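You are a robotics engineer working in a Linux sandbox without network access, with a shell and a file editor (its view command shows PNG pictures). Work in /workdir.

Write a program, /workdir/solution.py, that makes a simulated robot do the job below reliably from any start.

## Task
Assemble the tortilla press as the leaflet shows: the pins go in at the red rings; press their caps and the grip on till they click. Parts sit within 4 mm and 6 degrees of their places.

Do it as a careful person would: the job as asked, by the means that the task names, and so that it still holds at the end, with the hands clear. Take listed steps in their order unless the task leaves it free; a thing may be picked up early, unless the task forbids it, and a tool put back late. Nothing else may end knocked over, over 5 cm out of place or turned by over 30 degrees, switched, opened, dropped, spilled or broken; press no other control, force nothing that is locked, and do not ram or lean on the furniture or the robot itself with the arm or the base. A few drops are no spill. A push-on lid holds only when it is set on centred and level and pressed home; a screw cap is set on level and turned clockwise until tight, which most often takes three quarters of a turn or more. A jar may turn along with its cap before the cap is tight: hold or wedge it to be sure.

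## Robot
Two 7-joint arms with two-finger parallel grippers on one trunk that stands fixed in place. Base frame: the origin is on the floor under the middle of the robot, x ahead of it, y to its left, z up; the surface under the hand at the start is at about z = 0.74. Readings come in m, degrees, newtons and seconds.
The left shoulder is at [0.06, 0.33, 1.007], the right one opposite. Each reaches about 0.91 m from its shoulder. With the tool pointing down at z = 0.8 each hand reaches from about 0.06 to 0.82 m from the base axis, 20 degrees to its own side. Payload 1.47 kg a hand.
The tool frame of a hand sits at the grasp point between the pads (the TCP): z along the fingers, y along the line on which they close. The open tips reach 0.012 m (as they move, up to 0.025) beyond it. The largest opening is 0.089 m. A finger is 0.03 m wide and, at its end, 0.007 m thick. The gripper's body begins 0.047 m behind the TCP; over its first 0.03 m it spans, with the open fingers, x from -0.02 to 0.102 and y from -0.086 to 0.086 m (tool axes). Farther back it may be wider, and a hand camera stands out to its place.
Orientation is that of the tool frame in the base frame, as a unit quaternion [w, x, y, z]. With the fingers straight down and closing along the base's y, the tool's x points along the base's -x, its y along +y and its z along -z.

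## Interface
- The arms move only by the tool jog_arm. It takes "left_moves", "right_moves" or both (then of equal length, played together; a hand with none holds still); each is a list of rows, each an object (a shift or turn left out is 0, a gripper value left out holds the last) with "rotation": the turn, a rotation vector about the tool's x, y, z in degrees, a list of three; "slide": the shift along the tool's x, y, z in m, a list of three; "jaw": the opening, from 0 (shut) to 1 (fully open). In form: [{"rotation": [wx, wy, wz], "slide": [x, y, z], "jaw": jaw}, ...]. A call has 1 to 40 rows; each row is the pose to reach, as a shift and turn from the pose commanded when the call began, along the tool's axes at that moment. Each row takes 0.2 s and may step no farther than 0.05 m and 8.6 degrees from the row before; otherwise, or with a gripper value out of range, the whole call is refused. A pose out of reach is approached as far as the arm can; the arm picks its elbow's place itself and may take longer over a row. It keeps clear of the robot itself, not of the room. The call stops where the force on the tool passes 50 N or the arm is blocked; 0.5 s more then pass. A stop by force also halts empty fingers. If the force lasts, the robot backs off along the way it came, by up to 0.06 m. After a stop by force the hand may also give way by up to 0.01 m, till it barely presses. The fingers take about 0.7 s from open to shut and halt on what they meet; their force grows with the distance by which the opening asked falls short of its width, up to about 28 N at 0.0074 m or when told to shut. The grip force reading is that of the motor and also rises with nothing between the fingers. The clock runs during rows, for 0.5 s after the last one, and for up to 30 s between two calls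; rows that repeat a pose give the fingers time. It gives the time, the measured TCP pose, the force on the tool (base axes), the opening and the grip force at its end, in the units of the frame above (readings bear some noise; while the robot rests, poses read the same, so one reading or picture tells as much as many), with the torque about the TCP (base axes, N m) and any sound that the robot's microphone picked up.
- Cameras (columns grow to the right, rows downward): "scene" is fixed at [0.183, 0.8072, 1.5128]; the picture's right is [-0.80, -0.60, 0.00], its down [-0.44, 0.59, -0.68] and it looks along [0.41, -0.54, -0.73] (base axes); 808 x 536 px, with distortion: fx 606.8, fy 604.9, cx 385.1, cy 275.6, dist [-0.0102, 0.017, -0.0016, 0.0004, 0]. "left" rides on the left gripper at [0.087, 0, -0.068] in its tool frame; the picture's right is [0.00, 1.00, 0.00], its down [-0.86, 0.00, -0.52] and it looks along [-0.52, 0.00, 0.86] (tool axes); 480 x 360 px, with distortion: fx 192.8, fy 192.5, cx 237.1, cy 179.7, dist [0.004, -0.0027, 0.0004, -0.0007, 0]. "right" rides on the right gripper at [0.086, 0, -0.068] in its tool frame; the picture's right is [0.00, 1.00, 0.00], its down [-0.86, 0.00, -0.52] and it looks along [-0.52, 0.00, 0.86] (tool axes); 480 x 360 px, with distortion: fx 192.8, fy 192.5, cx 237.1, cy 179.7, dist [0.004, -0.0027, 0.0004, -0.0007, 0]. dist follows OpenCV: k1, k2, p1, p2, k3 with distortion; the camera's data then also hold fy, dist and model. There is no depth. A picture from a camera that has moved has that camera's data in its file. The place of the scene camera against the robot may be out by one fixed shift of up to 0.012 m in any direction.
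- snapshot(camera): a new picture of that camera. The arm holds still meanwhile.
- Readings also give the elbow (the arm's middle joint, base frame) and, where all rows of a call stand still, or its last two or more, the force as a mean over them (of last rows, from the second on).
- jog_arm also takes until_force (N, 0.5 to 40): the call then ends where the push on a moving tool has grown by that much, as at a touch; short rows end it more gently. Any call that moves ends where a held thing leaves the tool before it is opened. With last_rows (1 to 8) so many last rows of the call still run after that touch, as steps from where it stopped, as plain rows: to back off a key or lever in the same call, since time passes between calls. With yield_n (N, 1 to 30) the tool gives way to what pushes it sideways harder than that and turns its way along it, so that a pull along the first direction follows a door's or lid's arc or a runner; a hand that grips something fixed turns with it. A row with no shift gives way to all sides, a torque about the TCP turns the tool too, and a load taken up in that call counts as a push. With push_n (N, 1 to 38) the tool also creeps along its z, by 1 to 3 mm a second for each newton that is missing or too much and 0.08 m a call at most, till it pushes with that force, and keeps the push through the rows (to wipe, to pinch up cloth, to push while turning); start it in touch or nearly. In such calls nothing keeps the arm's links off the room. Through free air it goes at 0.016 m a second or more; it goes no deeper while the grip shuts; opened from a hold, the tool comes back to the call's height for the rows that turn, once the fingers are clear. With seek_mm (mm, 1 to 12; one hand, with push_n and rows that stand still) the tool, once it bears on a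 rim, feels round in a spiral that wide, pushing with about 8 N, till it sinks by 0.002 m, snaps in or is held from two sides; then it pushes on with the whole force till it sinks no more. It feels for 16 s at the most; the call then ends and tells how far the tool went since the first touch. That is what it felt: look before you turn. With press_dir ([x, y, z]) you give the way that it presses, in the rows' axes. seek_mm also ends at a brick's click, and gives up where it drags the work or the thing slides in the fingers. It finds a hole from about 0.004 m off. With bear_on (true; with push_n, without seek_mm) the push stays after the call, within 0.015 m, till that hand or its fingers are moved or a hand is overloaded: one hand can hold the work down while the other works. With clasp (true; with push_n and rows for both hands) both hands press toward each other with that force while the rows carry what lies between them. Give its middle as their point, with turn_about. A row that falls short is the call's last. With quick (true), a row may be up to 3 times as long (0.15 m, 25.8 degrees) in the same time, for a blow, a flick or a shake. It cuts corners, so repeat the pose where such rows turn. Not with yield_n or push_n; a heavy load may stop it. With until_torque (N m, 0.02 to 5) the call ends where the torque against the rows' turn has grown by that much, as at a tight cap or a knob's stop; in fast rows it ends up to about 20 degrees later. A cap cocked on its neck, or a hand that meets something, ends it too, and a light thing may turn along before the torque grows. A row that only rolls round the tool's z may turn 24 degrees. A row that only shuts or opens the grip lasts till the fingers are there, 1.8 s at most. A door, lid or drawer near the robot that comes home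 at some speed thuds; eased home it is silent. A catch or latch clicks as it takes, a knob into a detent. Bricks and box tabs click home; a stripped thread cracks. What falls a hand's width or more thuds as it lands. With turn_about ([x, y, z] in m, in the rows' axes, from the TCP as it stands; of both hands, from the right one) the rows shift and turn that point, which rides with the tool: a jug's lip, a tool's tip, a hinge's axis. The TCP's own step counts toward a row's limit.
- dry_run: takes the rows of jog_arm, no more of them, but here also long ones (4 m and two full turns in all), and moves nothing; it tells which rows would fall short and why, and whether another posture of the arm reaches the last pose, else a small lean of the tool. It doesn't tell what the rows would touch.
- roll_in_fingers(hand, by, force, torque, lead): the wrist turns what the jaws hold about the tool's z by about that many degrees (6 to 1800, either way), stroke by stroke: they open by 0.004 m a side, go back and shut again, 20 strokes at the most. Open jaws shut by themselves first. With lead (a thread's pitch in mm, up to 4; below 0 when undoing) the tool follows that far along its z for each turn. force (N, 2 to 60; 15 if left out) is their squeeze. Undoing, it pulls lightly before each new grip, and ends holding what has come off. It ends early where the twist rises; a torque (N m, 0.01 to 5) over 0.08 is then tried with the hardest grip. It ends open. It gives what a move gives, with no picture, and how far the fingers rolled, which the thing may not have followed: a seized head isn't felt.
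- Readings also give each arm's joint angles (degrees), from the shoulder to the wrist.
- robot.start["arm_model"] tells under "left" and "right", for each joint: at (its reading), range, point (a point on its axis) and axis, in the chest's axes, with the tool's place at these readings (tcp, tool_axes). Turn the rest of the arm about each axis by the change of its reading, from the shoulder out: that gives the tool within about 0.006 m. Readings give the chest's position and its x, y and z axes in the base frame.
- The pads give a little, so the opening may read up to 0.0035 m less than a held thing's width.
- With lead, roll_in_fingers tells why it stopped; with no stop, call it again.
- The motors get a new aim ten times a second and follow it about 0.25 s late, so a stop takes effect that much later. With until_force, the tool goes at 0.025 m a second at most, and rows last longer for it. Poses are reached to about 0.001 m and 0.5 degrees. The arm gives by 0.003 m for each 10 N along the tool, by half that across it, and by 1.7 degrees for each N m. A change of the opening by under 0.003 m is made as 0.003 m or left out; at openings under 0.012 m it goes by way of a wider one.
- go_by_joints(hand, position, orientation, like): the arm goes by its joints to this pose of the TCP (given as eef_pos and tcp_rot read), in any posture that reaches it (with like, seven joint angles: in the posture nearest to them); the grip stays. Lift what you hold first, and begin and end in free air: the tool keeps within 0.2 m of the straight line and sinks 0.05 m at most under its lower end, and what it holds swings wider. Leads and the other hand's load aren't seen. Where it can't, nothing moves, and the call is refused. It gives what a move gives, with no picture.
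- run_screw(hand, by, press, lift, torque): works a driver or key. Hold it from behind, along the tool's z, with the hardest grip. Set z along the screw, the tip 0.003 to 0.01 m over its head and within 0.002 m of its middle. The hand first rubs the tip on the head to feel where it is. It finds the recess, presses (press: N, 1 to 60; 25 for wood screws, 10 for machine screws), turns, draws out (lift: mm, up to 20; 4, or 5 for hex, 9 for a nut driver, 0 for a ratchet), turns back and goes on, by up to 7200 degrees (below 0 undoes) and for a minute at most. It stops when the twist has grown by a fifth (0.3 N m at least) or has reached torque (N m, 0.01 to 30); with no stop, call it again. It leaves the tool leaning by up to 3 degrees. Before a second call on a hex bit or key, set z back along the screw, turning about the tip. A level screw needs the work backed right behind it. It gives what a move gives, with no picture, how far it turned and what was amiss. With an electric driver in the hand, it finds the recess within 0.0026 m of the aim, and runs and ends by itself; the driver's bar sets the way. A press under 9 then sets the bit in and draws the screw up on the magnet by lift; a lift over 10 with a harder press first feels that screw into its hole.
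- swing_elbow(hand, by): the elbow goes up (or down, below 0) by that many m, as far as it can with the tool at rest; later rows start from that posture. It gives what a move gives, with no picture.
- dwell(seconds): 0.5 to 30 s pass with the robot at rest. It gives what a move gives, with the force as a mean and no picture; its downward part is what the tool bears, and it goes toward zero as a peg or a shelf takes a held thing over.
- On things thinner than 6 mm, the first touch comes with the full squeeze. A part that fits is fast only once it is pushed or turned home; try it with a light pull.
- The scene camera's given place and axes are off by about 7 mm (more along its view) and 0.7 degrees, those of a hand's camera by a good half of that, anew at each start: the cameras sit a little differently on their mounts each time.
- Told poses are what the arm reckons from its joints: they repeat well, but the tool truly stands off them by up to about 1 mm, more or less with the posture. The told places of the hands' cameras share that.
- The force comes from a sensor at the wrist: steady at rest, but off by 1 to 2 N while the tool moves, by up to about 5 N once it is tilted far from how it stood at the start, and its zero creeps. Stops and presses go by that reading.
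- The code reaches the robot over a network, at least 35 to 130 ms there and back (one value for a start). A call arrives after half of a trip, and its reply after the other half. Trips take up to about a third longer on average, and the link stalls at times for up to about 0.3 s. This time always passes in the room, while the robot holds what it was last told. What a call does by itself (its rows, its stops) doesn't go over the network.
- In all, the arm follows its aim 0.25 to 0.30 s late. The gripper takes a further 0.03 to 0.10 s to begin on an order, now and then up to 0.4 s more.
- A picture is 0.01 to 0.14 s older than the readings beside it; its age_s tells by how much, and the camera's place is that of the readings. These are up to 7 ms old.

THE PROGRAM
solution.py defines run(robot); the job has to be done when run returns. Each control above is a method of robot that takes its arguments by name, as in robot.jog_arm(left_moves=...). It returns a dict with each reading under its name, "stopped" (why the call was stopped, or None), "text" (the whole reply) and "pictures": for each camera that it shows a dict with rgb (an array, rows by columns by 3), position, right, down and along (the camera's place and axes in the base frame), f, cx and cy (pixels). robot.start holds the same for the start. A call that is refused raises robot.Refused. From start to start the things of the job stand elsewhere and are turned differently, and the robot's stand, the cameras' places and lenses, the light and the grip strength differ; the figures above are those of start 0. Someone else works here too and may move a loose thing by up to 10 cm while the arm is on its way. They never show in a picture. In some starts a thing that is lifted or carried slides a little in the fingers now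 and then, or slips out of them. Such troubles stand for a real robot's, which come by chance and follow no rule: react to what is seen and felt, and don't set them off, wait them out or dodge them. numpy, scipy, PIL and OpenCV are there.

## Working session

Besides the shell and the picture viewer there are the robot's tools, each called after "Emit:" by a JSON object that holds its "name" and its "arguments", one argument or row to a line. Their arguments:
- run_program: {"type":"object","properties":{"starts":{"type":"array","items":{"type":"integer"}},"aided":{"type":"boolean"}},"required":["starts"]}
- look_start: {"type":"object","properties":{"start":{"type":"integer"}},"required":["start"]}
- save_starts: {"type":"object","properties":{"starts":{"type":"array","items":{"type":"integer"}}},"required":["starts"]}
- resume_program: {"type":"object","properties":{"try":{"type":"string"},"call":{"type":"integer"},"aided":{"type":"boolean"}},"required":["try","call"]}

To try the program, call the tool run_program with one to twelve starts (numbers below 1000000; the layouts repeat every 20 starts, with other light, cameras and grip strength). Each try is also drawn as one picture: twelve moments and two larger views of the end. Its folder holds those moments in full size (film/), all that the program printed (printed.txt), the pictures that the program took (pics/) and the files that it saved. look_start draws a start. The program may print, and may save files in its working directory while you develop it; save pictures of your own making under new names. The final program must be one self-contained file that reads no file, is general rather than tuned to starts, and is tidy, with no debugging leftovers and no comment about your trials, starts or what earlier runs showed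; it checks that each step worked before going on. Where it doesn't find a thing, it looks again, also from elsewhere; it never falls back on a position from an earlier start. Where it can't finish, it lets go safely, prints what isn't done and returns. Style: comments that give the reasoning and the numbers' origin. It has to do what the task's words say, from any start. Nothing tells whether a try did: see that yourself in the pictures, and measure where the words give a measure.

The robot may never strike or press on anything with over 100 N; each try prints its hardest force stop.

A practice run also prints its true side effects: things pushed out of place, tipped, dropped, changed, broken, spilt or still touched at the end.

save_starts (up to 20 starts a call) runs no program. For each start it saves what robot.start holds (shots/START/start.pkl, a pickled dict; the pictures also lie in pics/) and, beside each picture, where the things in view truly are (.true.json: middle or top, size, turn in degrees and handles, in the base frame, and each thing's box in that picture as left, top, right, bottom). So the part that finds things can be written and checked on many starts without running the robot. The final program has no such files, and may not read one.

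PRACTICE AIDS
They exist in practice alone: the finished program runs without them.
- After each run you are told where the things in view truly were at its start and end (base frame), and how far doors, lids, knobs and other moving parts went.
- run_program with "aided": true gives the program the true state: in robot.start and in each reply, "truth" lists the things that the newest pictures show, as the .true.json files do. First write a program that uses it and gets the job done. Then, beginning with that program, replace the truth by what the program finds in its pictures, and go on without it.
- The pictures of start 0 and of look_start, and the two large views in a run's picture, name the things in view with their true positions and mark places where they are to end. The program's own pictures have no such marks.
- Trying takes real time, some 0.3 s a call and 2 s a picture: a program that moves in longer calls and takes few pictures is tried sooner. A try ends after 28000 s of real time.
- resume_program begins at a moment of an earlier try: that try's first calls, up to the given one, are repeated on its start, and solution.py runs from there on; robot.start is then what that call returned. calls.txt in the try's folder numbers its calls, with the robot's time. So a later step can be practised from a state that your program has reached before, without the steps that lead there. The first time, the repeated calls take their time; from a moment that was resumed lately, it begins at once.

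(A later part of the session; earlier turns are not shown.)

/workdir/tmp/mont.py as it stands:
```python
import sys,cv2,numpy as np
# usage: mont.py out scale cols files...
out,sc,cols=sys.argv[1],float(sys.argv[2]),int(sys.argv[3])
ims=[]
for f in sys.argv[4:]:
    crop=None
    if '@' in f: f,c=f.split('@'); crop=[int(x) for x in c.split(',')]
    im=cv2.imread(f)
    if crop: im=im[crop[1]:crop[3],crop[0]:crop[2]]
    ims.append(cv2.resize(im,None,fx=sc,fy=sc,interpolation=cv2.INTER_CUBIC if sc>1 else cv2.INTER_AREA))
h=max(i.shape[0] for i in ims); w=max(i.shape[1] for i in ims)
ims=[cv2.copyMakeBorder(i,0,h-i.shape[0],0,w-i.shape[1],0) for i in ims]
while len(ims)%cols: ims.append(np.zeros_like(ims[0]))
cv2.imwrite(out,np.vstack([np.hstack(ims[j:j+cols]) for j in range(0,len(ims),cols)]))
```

View /workdir/tmp/a.png

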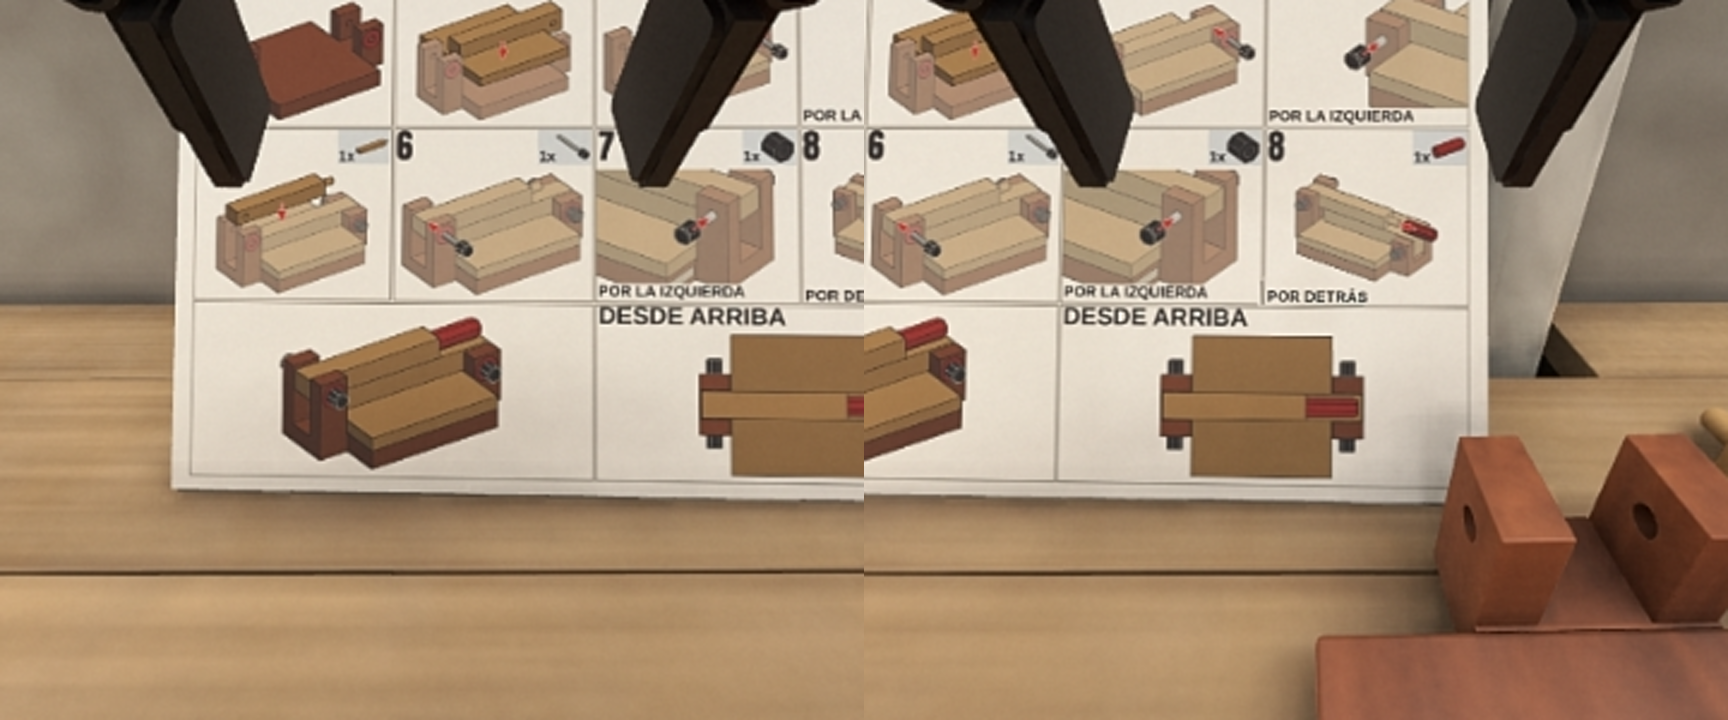

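View /workdir/tmp/b.png

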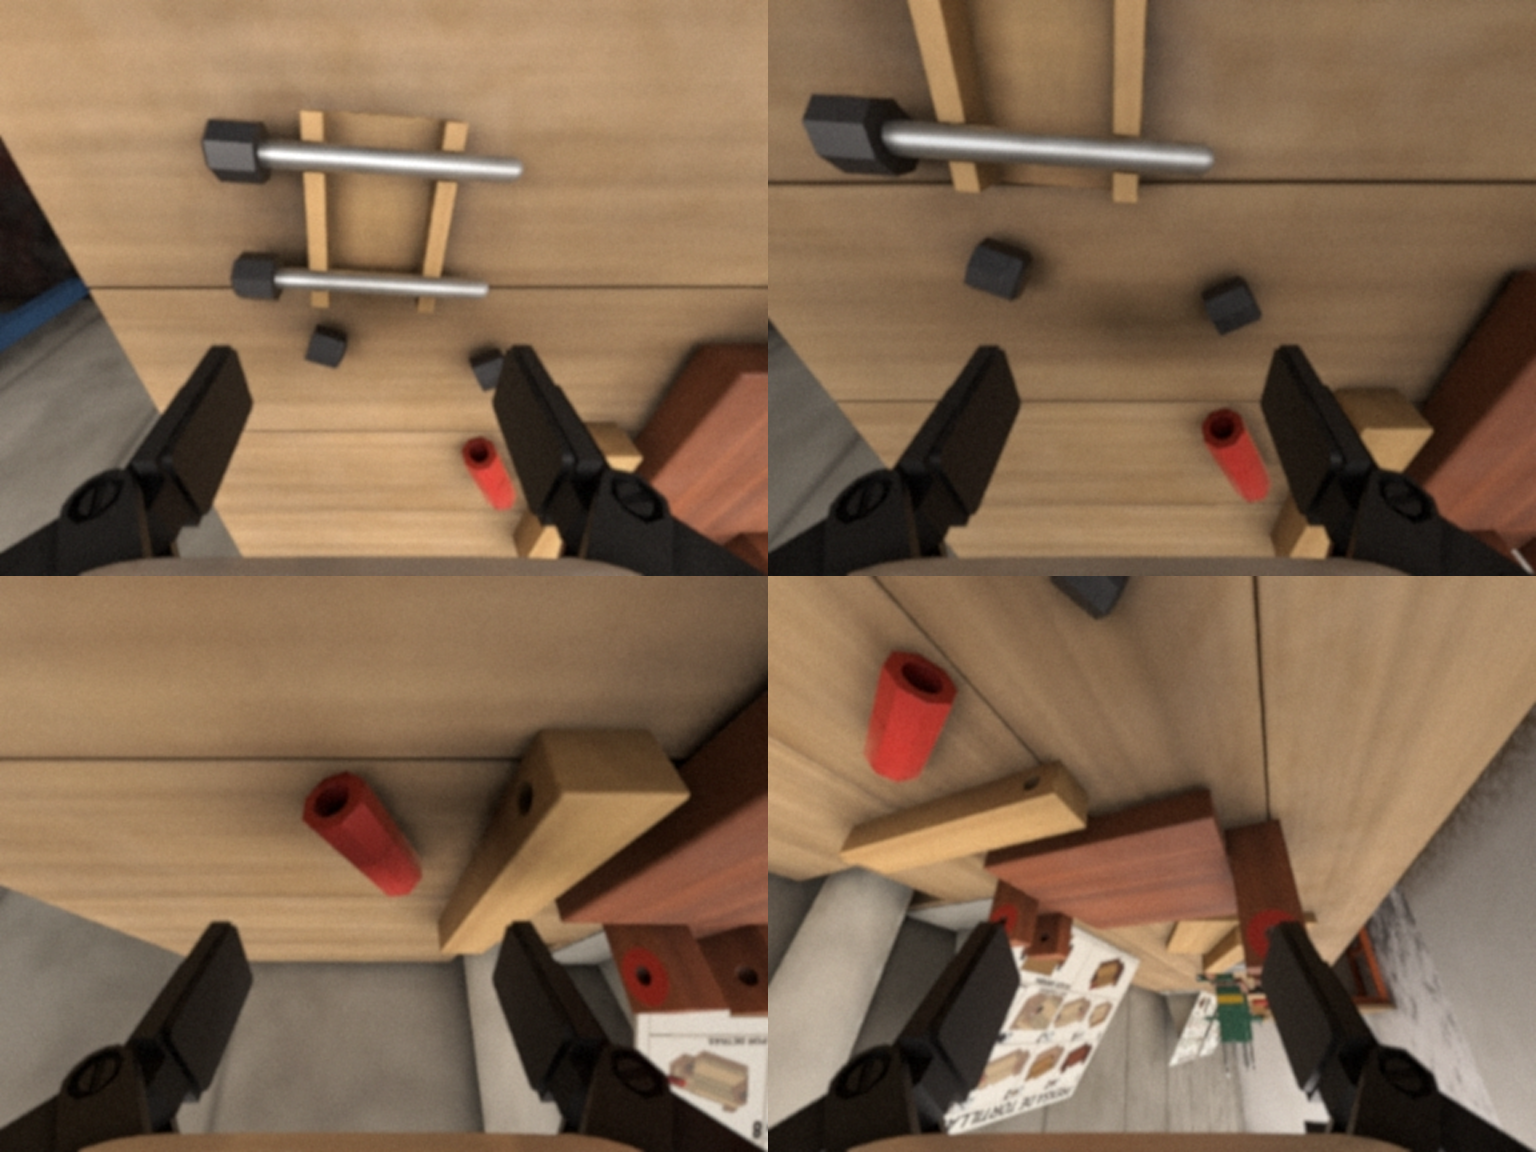

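```bash
mkdir -p /workdir/src /workdir/exp; cd /workdir; cat > exp/lib0.py <<'EOF'
import numpy as np, pickle, time, os
from scipy.spatial.transform import Rotation as Rot

def pose(r, h):
    w,x,y,z = r[h+'_tcp_rot']
    T=np.eye(4); T[:3,:3]=Rot.from_quat([x,y,z,w]).as_matrix(); T[:3,3]=r[h+'_eef_pos']; return T
def tool(p, az=0, tilt=0):
    R=Rot.from_euler('z',az,degrees=True).as_matrix()@Rot.from_euler('y',-tilt,degrees=True).as_matrix()@np.diag([-1,1,-1.])
    T=np.eye(4); T[:3,:3]=R; T[:3,3]=p; return T
def view(target, az, tilt, d):
    T=tool([0,0,0],az,tilt); cam=np.array([0.087,0,-0.068]); al=np.array([-0.52,0,0.86])
    T[:3,3]=np.array(target)-T[:3,:3]@(cam+al*d); return T
class Kin:
    def __init__(s,start,h):
        m=start['arm_model'][h]; c=np.array(start['chest position'])
        s.q0=np.radians(m['at']); s.lim=np.radians(m['range']); s.p=np.array(m['point'])+c
        s.a=np.array(m['axis']); s.a/=np.linalg.norm(s.a,axis=1)[:,None]
        s.T0=np.eye(4); s.T0[:3,:3]=Rot.from_matrix(np.array(m['tool_axes']).T).as_matrix(); s.T0[:3,3]=np.array(m['tcp'])+c
    def fk(s,q):
        R=np.eye(3); t=np.zeros(3); P=[];A=[]
        for i in range(7):
            P.append(R@s.p[i]+t); A.append(R@s.a[i])
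            Q=Rot.from_rotvec(s.a[i]*(q[i]-s.q0[i])).as_matrix()
            t=t+R@(s.p[i]-Q@s.p[i]); R=R@Q
        T=np.eye(4); T[:3,:3]=R@s.T0[:3,:3]; T[:3,3]=R@s.T0[:3,3]+t
        return T,np.array(P),np.array(A)
class Ex:
    def __init__(s,robot):
        s.robot=robot; s.r=robot.start; s.log=[]; s.kin={h:Kin(robot.start,h) for h in('left','right')} if 'arm_model' in robot.start else None
        s.q=[]
    def note(s,h,r,T=None):
        s.r=r; s.q.append({k:v for k,v in r.items() if k not in('pictures','truth')})
        print(h,'t',r['time_s'],r['stopped'],'err',None if T is None else np.round((pose(r,h)[:3,3]-T[:3,3])*1000,1),'q',r[h+'_joint angles'],'el',r[h+'_elbow'],'F',r[h+'_force'],'w',r[h+'_width'],r[h+'_grasp_force'],[ (k,v) for k,v in r.items() if 'sound' in k or 'hear' in k])
    def rows(s,h,T,step=0.04,ang=8):
        D=np.linalg.inv(pose(s.r,h))@T
        rv=Rot.from_matrix(D[:3,:3]).as_rotvec(degrees=True)
        n=min(40,int(max(np.linalg.norm(rv)/ang,np.linalg.norm(D[:3,3])/step))+1)
        return [dict(rotation=list(rv*(i+1)/n),slide=list(D[:3,3]*(i+1)/n)) for i in range(n)]
    def move(s,h,T,jaw=None,step=0.04,ang=8,**kw):
        rows=s.rows(h,T,step,ang)
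        if jaw is not None: rows[0]['jaw']=jaw
        r=s.robot.jog_arm(**{h+'_moves':rows+rows[-1:]},**kw); s.note(h,r,T); return r
    def jaw(s,h,j):
        r=s.robot.jog_arm(**{h+'_moves':[dict(jaw=j)]*2}); s.note(h,r); return r
    def snap(s,c):
        r=s.robot.snapshot(camera=c); s.log.append(dict(cam=c,pic=r['pictures'][c],r={k:v for k,v in s.r.items() if k not in('pictures','truth')},truth=r.get('truth'))); return r
    def save(s): pickle.dump(dict(log=s.log,q=s.q),open('log.pkl','wb'))
EOF
cat > exp/e1.py <<'EOF'
def run(robot):
    e=Ex(robot); B=np.array([0.634,0.201,0.79])
    try:
        e.move('right',tool([0.40,-0.40,1.0],0,0))
        h='left'
        for az,tilt,d,tg in [(0,0,.36,B),(0,-25,.30,B),(45,-10,.30,B),(90,0,.30,B),(135,-20,.30,B),(180,-31,.3,B),(225,-10,.28,B),(270,0,.28,B),(270,20,.22,B+[-.12,.03,.03]),(270,25,.2,B+[.1,.03,.01])]:
            e.move(h,view(tg,az,tilt,d)); e.snap(h)
        L=np.array([0.585,0.478,0.77])
        for az,tilt,d,tg in [(270,0,.3,L),(225,0,.28,L),(180,-20,.28,L),(130,0,.28,L),(70,0,.28,L),(10,0,.28,L),(0,10,.17,L+[.04,.09,0])]:
            e.move(h,view(tg,az,tilt,d)); e.snap(h)
        e.move(h,tool([0.50,0.5,0.95],0,0))
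        for j in (1,.75,.5,.25,0):
            e.jaw(h,j); e.snap(h); e.snap('scene')
        e.jaw(h,1)
        h='right'
        P=np.array([0.463,-0.088,0.755]); C=np.array([0.538,-0.118,0.751]); C2=np.array([0.556,-0.019,0.751]); G=np.array([0.673,0.001,0.752]); V=np.array([0.732,0.071,0.754])
        e.move(h,tool([0.45,-0.15,0.95],0,0))
        for az,tilt,d,tg in [(0,0,.2,P),(0,-10,.17,P),(0,10,.17,G),(-50,0,.18,C),(-104,20,.15,C),(-104,20,.19,P),(-60,20,.2,C2),(-150,-10,.18,C),(-170,-30,.25,V),(-170,-30,.19,G),(-230,-10,.24,G),(-270,10,.24,V),(-270,20,.16,C2+[0,-.01,0]),(-284,20,.15,C),(-270,15,.3,B)]:
            e.move(h,view(tg,az,tilt,d)); e.snap(h)
        e.move(h,tool([0.45,-0.1,1.0],-180,0))
        e.move(h,tool([0.45,-0.2,1.0],-90,0))
        # drag the base by its near left post
        h='left'
        p=np.array([0.634-0.119-0.0005,0.201+0.031-0.002,0.90])
        e.move(h,tool(p,1+90,0),jaw=0.65); e.snap(h)
        p[2]=0.835; e.move(h,tool(p,91,0),until_force=10); e.jaw(h,0); e.snap(h)
        e.move(h,tool(p+[-0.07,0,0],91,0),step=0.01); e.snap('scene')
        e.move(h,tool(p+[-0.07,-0.075,0],126,0),step=0.01,ang=4); e.snap('scene')
        e.jaw(h,0.65); e.move(h,tool(p+[-0.07,-0.075,0.15],126,0)); e.snap('scene')
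    finally: e.save()
EOF
cat exp/lib0.py exp/e1.py > solution.py
```

```text
(no output)
```

Emit:
{"name": "run_program", "arguments": {
  "starts": [0]
}}

```text
start 0: the program ran to its end; ended at 111 s after 97 calls; force stops 0; side effects: none; picture: runs/003_start0/film.png
truly, at the start (base frame, m): press base middle [0.634, 0.201, 0.796], turned -89.0 degrees; press lid middle [0.585, 0.478, 0.763], turned -24.0 degrees; press lever middle [0.732, 0.071, 0.754], turned -90.0 degrees; hinge pin middle [0.436, -0.091, 0.76], turned -94.0 degrees; hinge pin middle [0.49, -0.095, 0.76], turned -94.0 degrees; lever grip middle [0.673, 0.001, 0.752], turned -65.0 degrees; end cap middle [0.556, -0.019, 0.751], turned 39.0 degrees; end cap middle [0.538, -0.118, 0.751], turned -14.0 degrees; pin rest middle [0.463, -0.088, 0.75], turned -94.0 degrees
truly, at the end (base frame, m): press base middle [0.556, 0.192, 0.796], turned -58.0 degrees; press lid middle [0.585, 0.478, 0.763], turned -24.0 degrees; press lever middle [0.732, 0.071, 0.754], turned -90.0 degrees; hinge pin middle [0.436, -0.091, 0.76], turned -94.0 degrees; hinge pin middle [0.49, -0.095, 0.76], turned -94.0 degrees; lever grip middle [0.673, 0.001, 0.752], turned -65.0 degrees; end cap middle [0.556, -0.019, 0.751], turned 39.0 degrees; end cap middle [0.538, -0.118, 0.751], turned -14.0 degrees; pin rest middle [0.463, -0.088, 0.75], turned -94.0 degrees
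[-0.2 -0.4 -0.2] q [93.6, 44.4, -76.8, 122.3, 61.6, 51.6, -47.3] el [0.0972, -0.114, 1.208] F [0.1, 0.0, -0.1] w 0.0889 0.0 []
right t 75.5 None err [ 0.4 -0.  -0.2] q [75.4, 67.4, -71.7, 74.4, 64.8, 50.0, -3.5] el [0.1781, -0.0748, 1.104] F [0.0, 0.1, -0.3] w 0.0889 0.1 []
right t 77.2 None err [-0.5  0.1 -0.4] q [87.6, 61.7, -68.5, 101.7, 74.9, 36.9, -19.8] el [0.12, -0.065, 1.1291] F [-0.2, 0.0, -0.3] w 0.0889 0.0 []
right t 79.8 None err [0.4 0.  0.1] q [56.8, 70.5, -73.7, 48.9, 56.1, 86.1, 60.2] el [0.2559, -0.1222, 1.0911] F [0.0, 0.1, -0.3] w 0.0889 0.0 []
right t 81.2 None err [-33.9 -13.4   7.1] q [38.2, 74.7, -66.2, 21.7, 59.6, 93.9, 82.3] el [0.3161, -0.1889, 1.0641] F [-0.1, -0.5, -0.4] w 0.0889 0.0 []
right t 83.5 None err [ 0.5 -0.1 -1. ] q [79.7, 53.3, -70.5, 107.1, 77.8, 70.5, 68.4] el [0.153, -0.0971, 1.1679] F [-0.1, 0.2, -0.2] w 0.0889 0.1 []
right t 85.1 None err [ 0.1 -0.2  0.3] q [84.3, 49.9, -76.2, 121.7, 80.5, 65.8, 69.8] el [0.1339, -0.104, 1.1859] F [0.0, 0.2, -0.1] w 0.0889 0.0 []
right t 87.5 None err [ 1.1  0.4 -0.9] q [58.0, 61.6, -67.4, 50.3, 68.7, 89.3, 103.0] el [0.243, -0.1289, 1.1288] F [0.1, -0.1, 0.1] w 0.0889 0.0 []
right t 90.9 None err [0.3 0.  0. ] q [119.1, 34.4, -104.6, 114.4, 34.3, 77.8, 3.4] el [0.029, -0.1699, 1.2559] F [-0.1, 0.0, -0.2] w 0.0889 0.1 []
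right t 94.1 None err [-0.4  0.1  0.3] q [139.5, 21.3, -127.9, 123.8, 17.6, 70.7, -86.3] el [0.0291, -0.2489, 1.2919] F [0.0, 0.1, -0.3] w 0.0889 0.0 []
left t 97.4 None err [-0.  -0.5  1.1] q [-65.3, 24.1, 83.4, 122.5, -28.2, 58.0, -55.7] el [0.16, 0.4219, 1.2718] F [0.0, -0.5, -0.3] w 0.0581 0.0 []
left t 101.0 None err [ 0.1  0.1 -0.4] q [-54.6, 28.5, 70.1, 126.1, -36.2, 49.5, -50.7] el [0.1901, 0.428, 1.256] F [0.0, -0.3, -0.1] w 0.0581 0.0 []
left t 102.2 None err None q [-54.9, 28.4, 70.2, 126.2, -36.2, 49.3, -50.8] el [0.1901, 0.428, 1.256] F [3.6, -0.5, -0.3] w 0.0406 27.6 []
left t 104.8 None err [1.8 0.5 0.9] q [-78.0, 20.7, 92.1, 140.9, -30.9, 43.8, -50.9] el [0.133, 0.4191, 1.282] F [3.9, 0.5, 0.8] w 0.0406 28.2 []
left t 107.6 None err [-2.9 -0.7 -0.9] q [-50.8, 13.5, 75.6, 136.6, -19.6, 42.3, -15.8] el [0.1511, 0.3609, 1.2888] F [1.0, 0.5, 0.8] w 0.0417 27.9 []
left t 109.0 None err None q [-50.7, 13.4, 75.5, 136.6, -19.3, 42.3, -15.1] el [0.1501, 0.3599, 1.2889] F [0.2, -0.1, -0.4] w 0.0573 0.0 []
left t 110.6 None err [ 0.1  0.1 -0.5] q [-86.6, 21.9, 118.4, 123.4, -20.5, 69.0, -13.0] el [0.1108, 0.4129, 1.2881] F [0.3, -0.4, 0.0] w 0.0573 0.1 []
```

```bash
cd /workdir; python3 - <<'EOF'
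import pickle,cv2,numpy as np,os
L=pickle.load(open('runs/003_start0/log.pkl','rb'))['log']
os.makedirs('tmp/d3',exist_ok=True)
for i,l in enumerate(L): cv2.imwrite(f'tmp/d3/{i}.png',l['pic']['rgb'][...,::-1])
print([(i,l['cam']) for i,l in enumerate(L)])
EOF
python3 tmp/mont.py tmp/a.png 1 3 $(for i in 1 3 5 7 8 9 10 14 16; do echo tmp/d3/$i.png; done)
python3 tmp/mont.py tmp/b.png 1 3 $(for i in 28 29 31 32 33 36 39 40 43; do echo tmp/d3/$i.png; done)
```

```text
[(0, 'left'), (1, 'left'), (2, 'left'), (3, 'left'), (4, 'left'), (5, 'left'), (6, 'left'), (7, 'left'), (8, 'left'), (9, 'left'), (10, 'left'), (11, 'left'), (12, 'left'), (13, 'left'), (14, 'left'), (15, 'left'), (16, 'left'), (17, 'left'), (18, 'scene'), (19, 'left'), (20, 'scene'), (21, 'left'), (22, 'scene'), (23, 'left'), (24, 'scene'), (25, 'left'), (26, 'scene'), (27, 'right'), (28, 'right'), (29, 'right'), (30, 'right'), (31, 'right'), (32, 'right'), (33, 'right'), (34, 'right'), (35, 'right'), (36, 'right'), (37, 'right'), (38, 'right'), (39, 'right'), (40, 'right'), (41, 'right'), (42, 'left'), (43, 'left'), (44, 'scene'), (45, 'scene'), (46, 'scene')]
```

View /workdir/tmp/a.png

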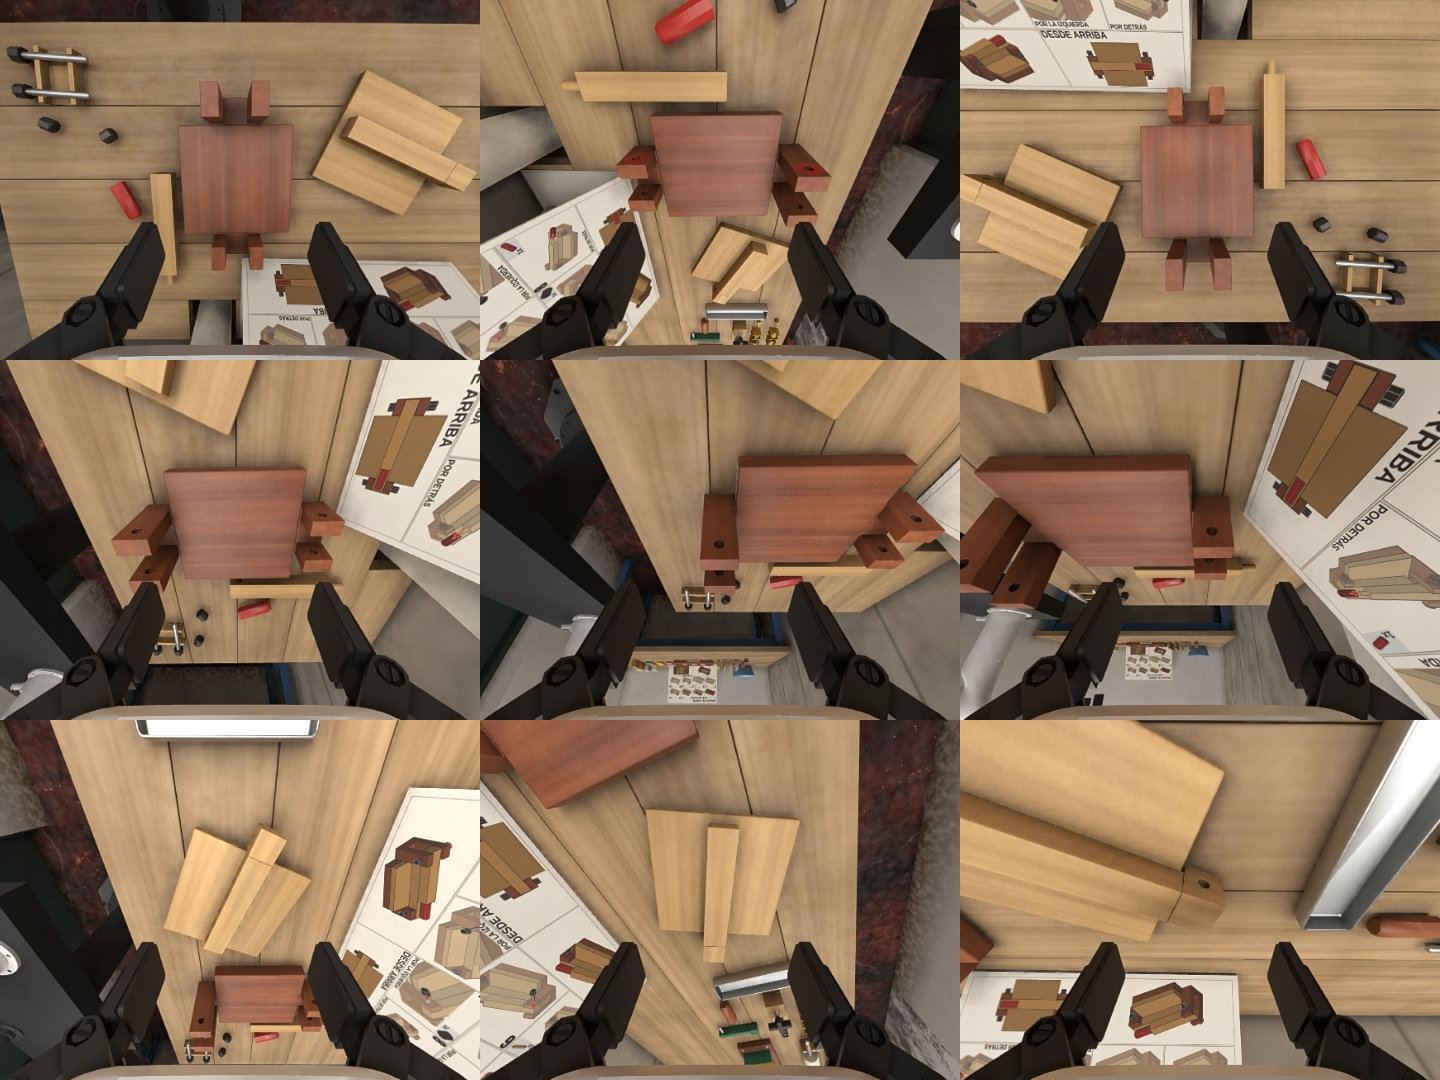

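View /workdir/tmp/b.png

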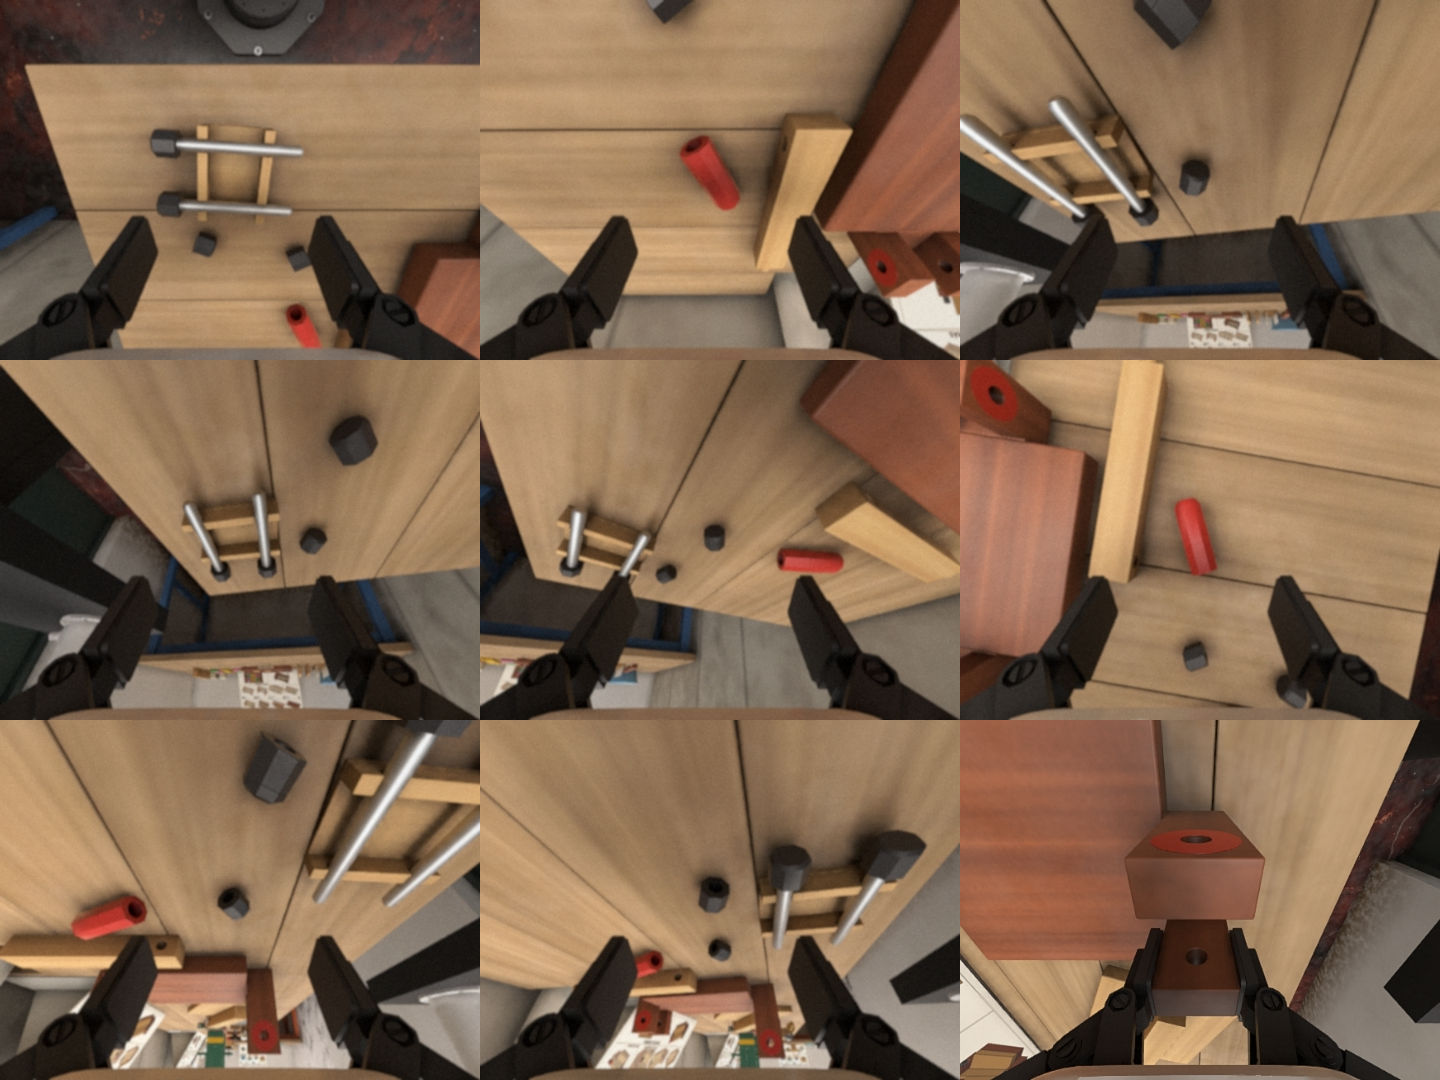

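```bash
cd /workdir; D=tmp/d3; python3 - <<'EOF'
import cv2,numpy as np
D='tmp/d3/'
def c(i,x,y,r,g=1.0):
    im=cv2.imread(D+f'{i}.png'); im=cv2.copyMakeBorder(im,r,r,r,r,0)[y:y+2*r,x:x+2*r]
    im=((im/255.)**g*255).astype(np.uint8)
    return cv2.resize(im,(300,300),interpolation=cv2.INTER_CUBIC)
a=[c(40,234,174,30,.55),c(39,233,183,30,.55),c(39,275,48,45,.55),c(31,234,177,30,.55),c(32,352,80,35,.55)]
b=[c(39,120,195,45,.7),c(16,235,170,50),c(3,95,86,35),c(28,175,145,30,.6),c(39,320,170,30)]
d=[cv2.resize(cv2.imread(D+f'{i}.png')[100:360,110:370],(300,300)) for i in (17,21,25)]
s=[cv2.resize(cv2.imread(D+f'{i}.png')[60:400,190:530],(300,300)) for i in (18,26)]
cv2.imwrite('tmp/a.png',np.vstack([np.hstack(a),np.hstack(b),np.hstack(d+s)]))
EOF
```

```text
(no output)
```

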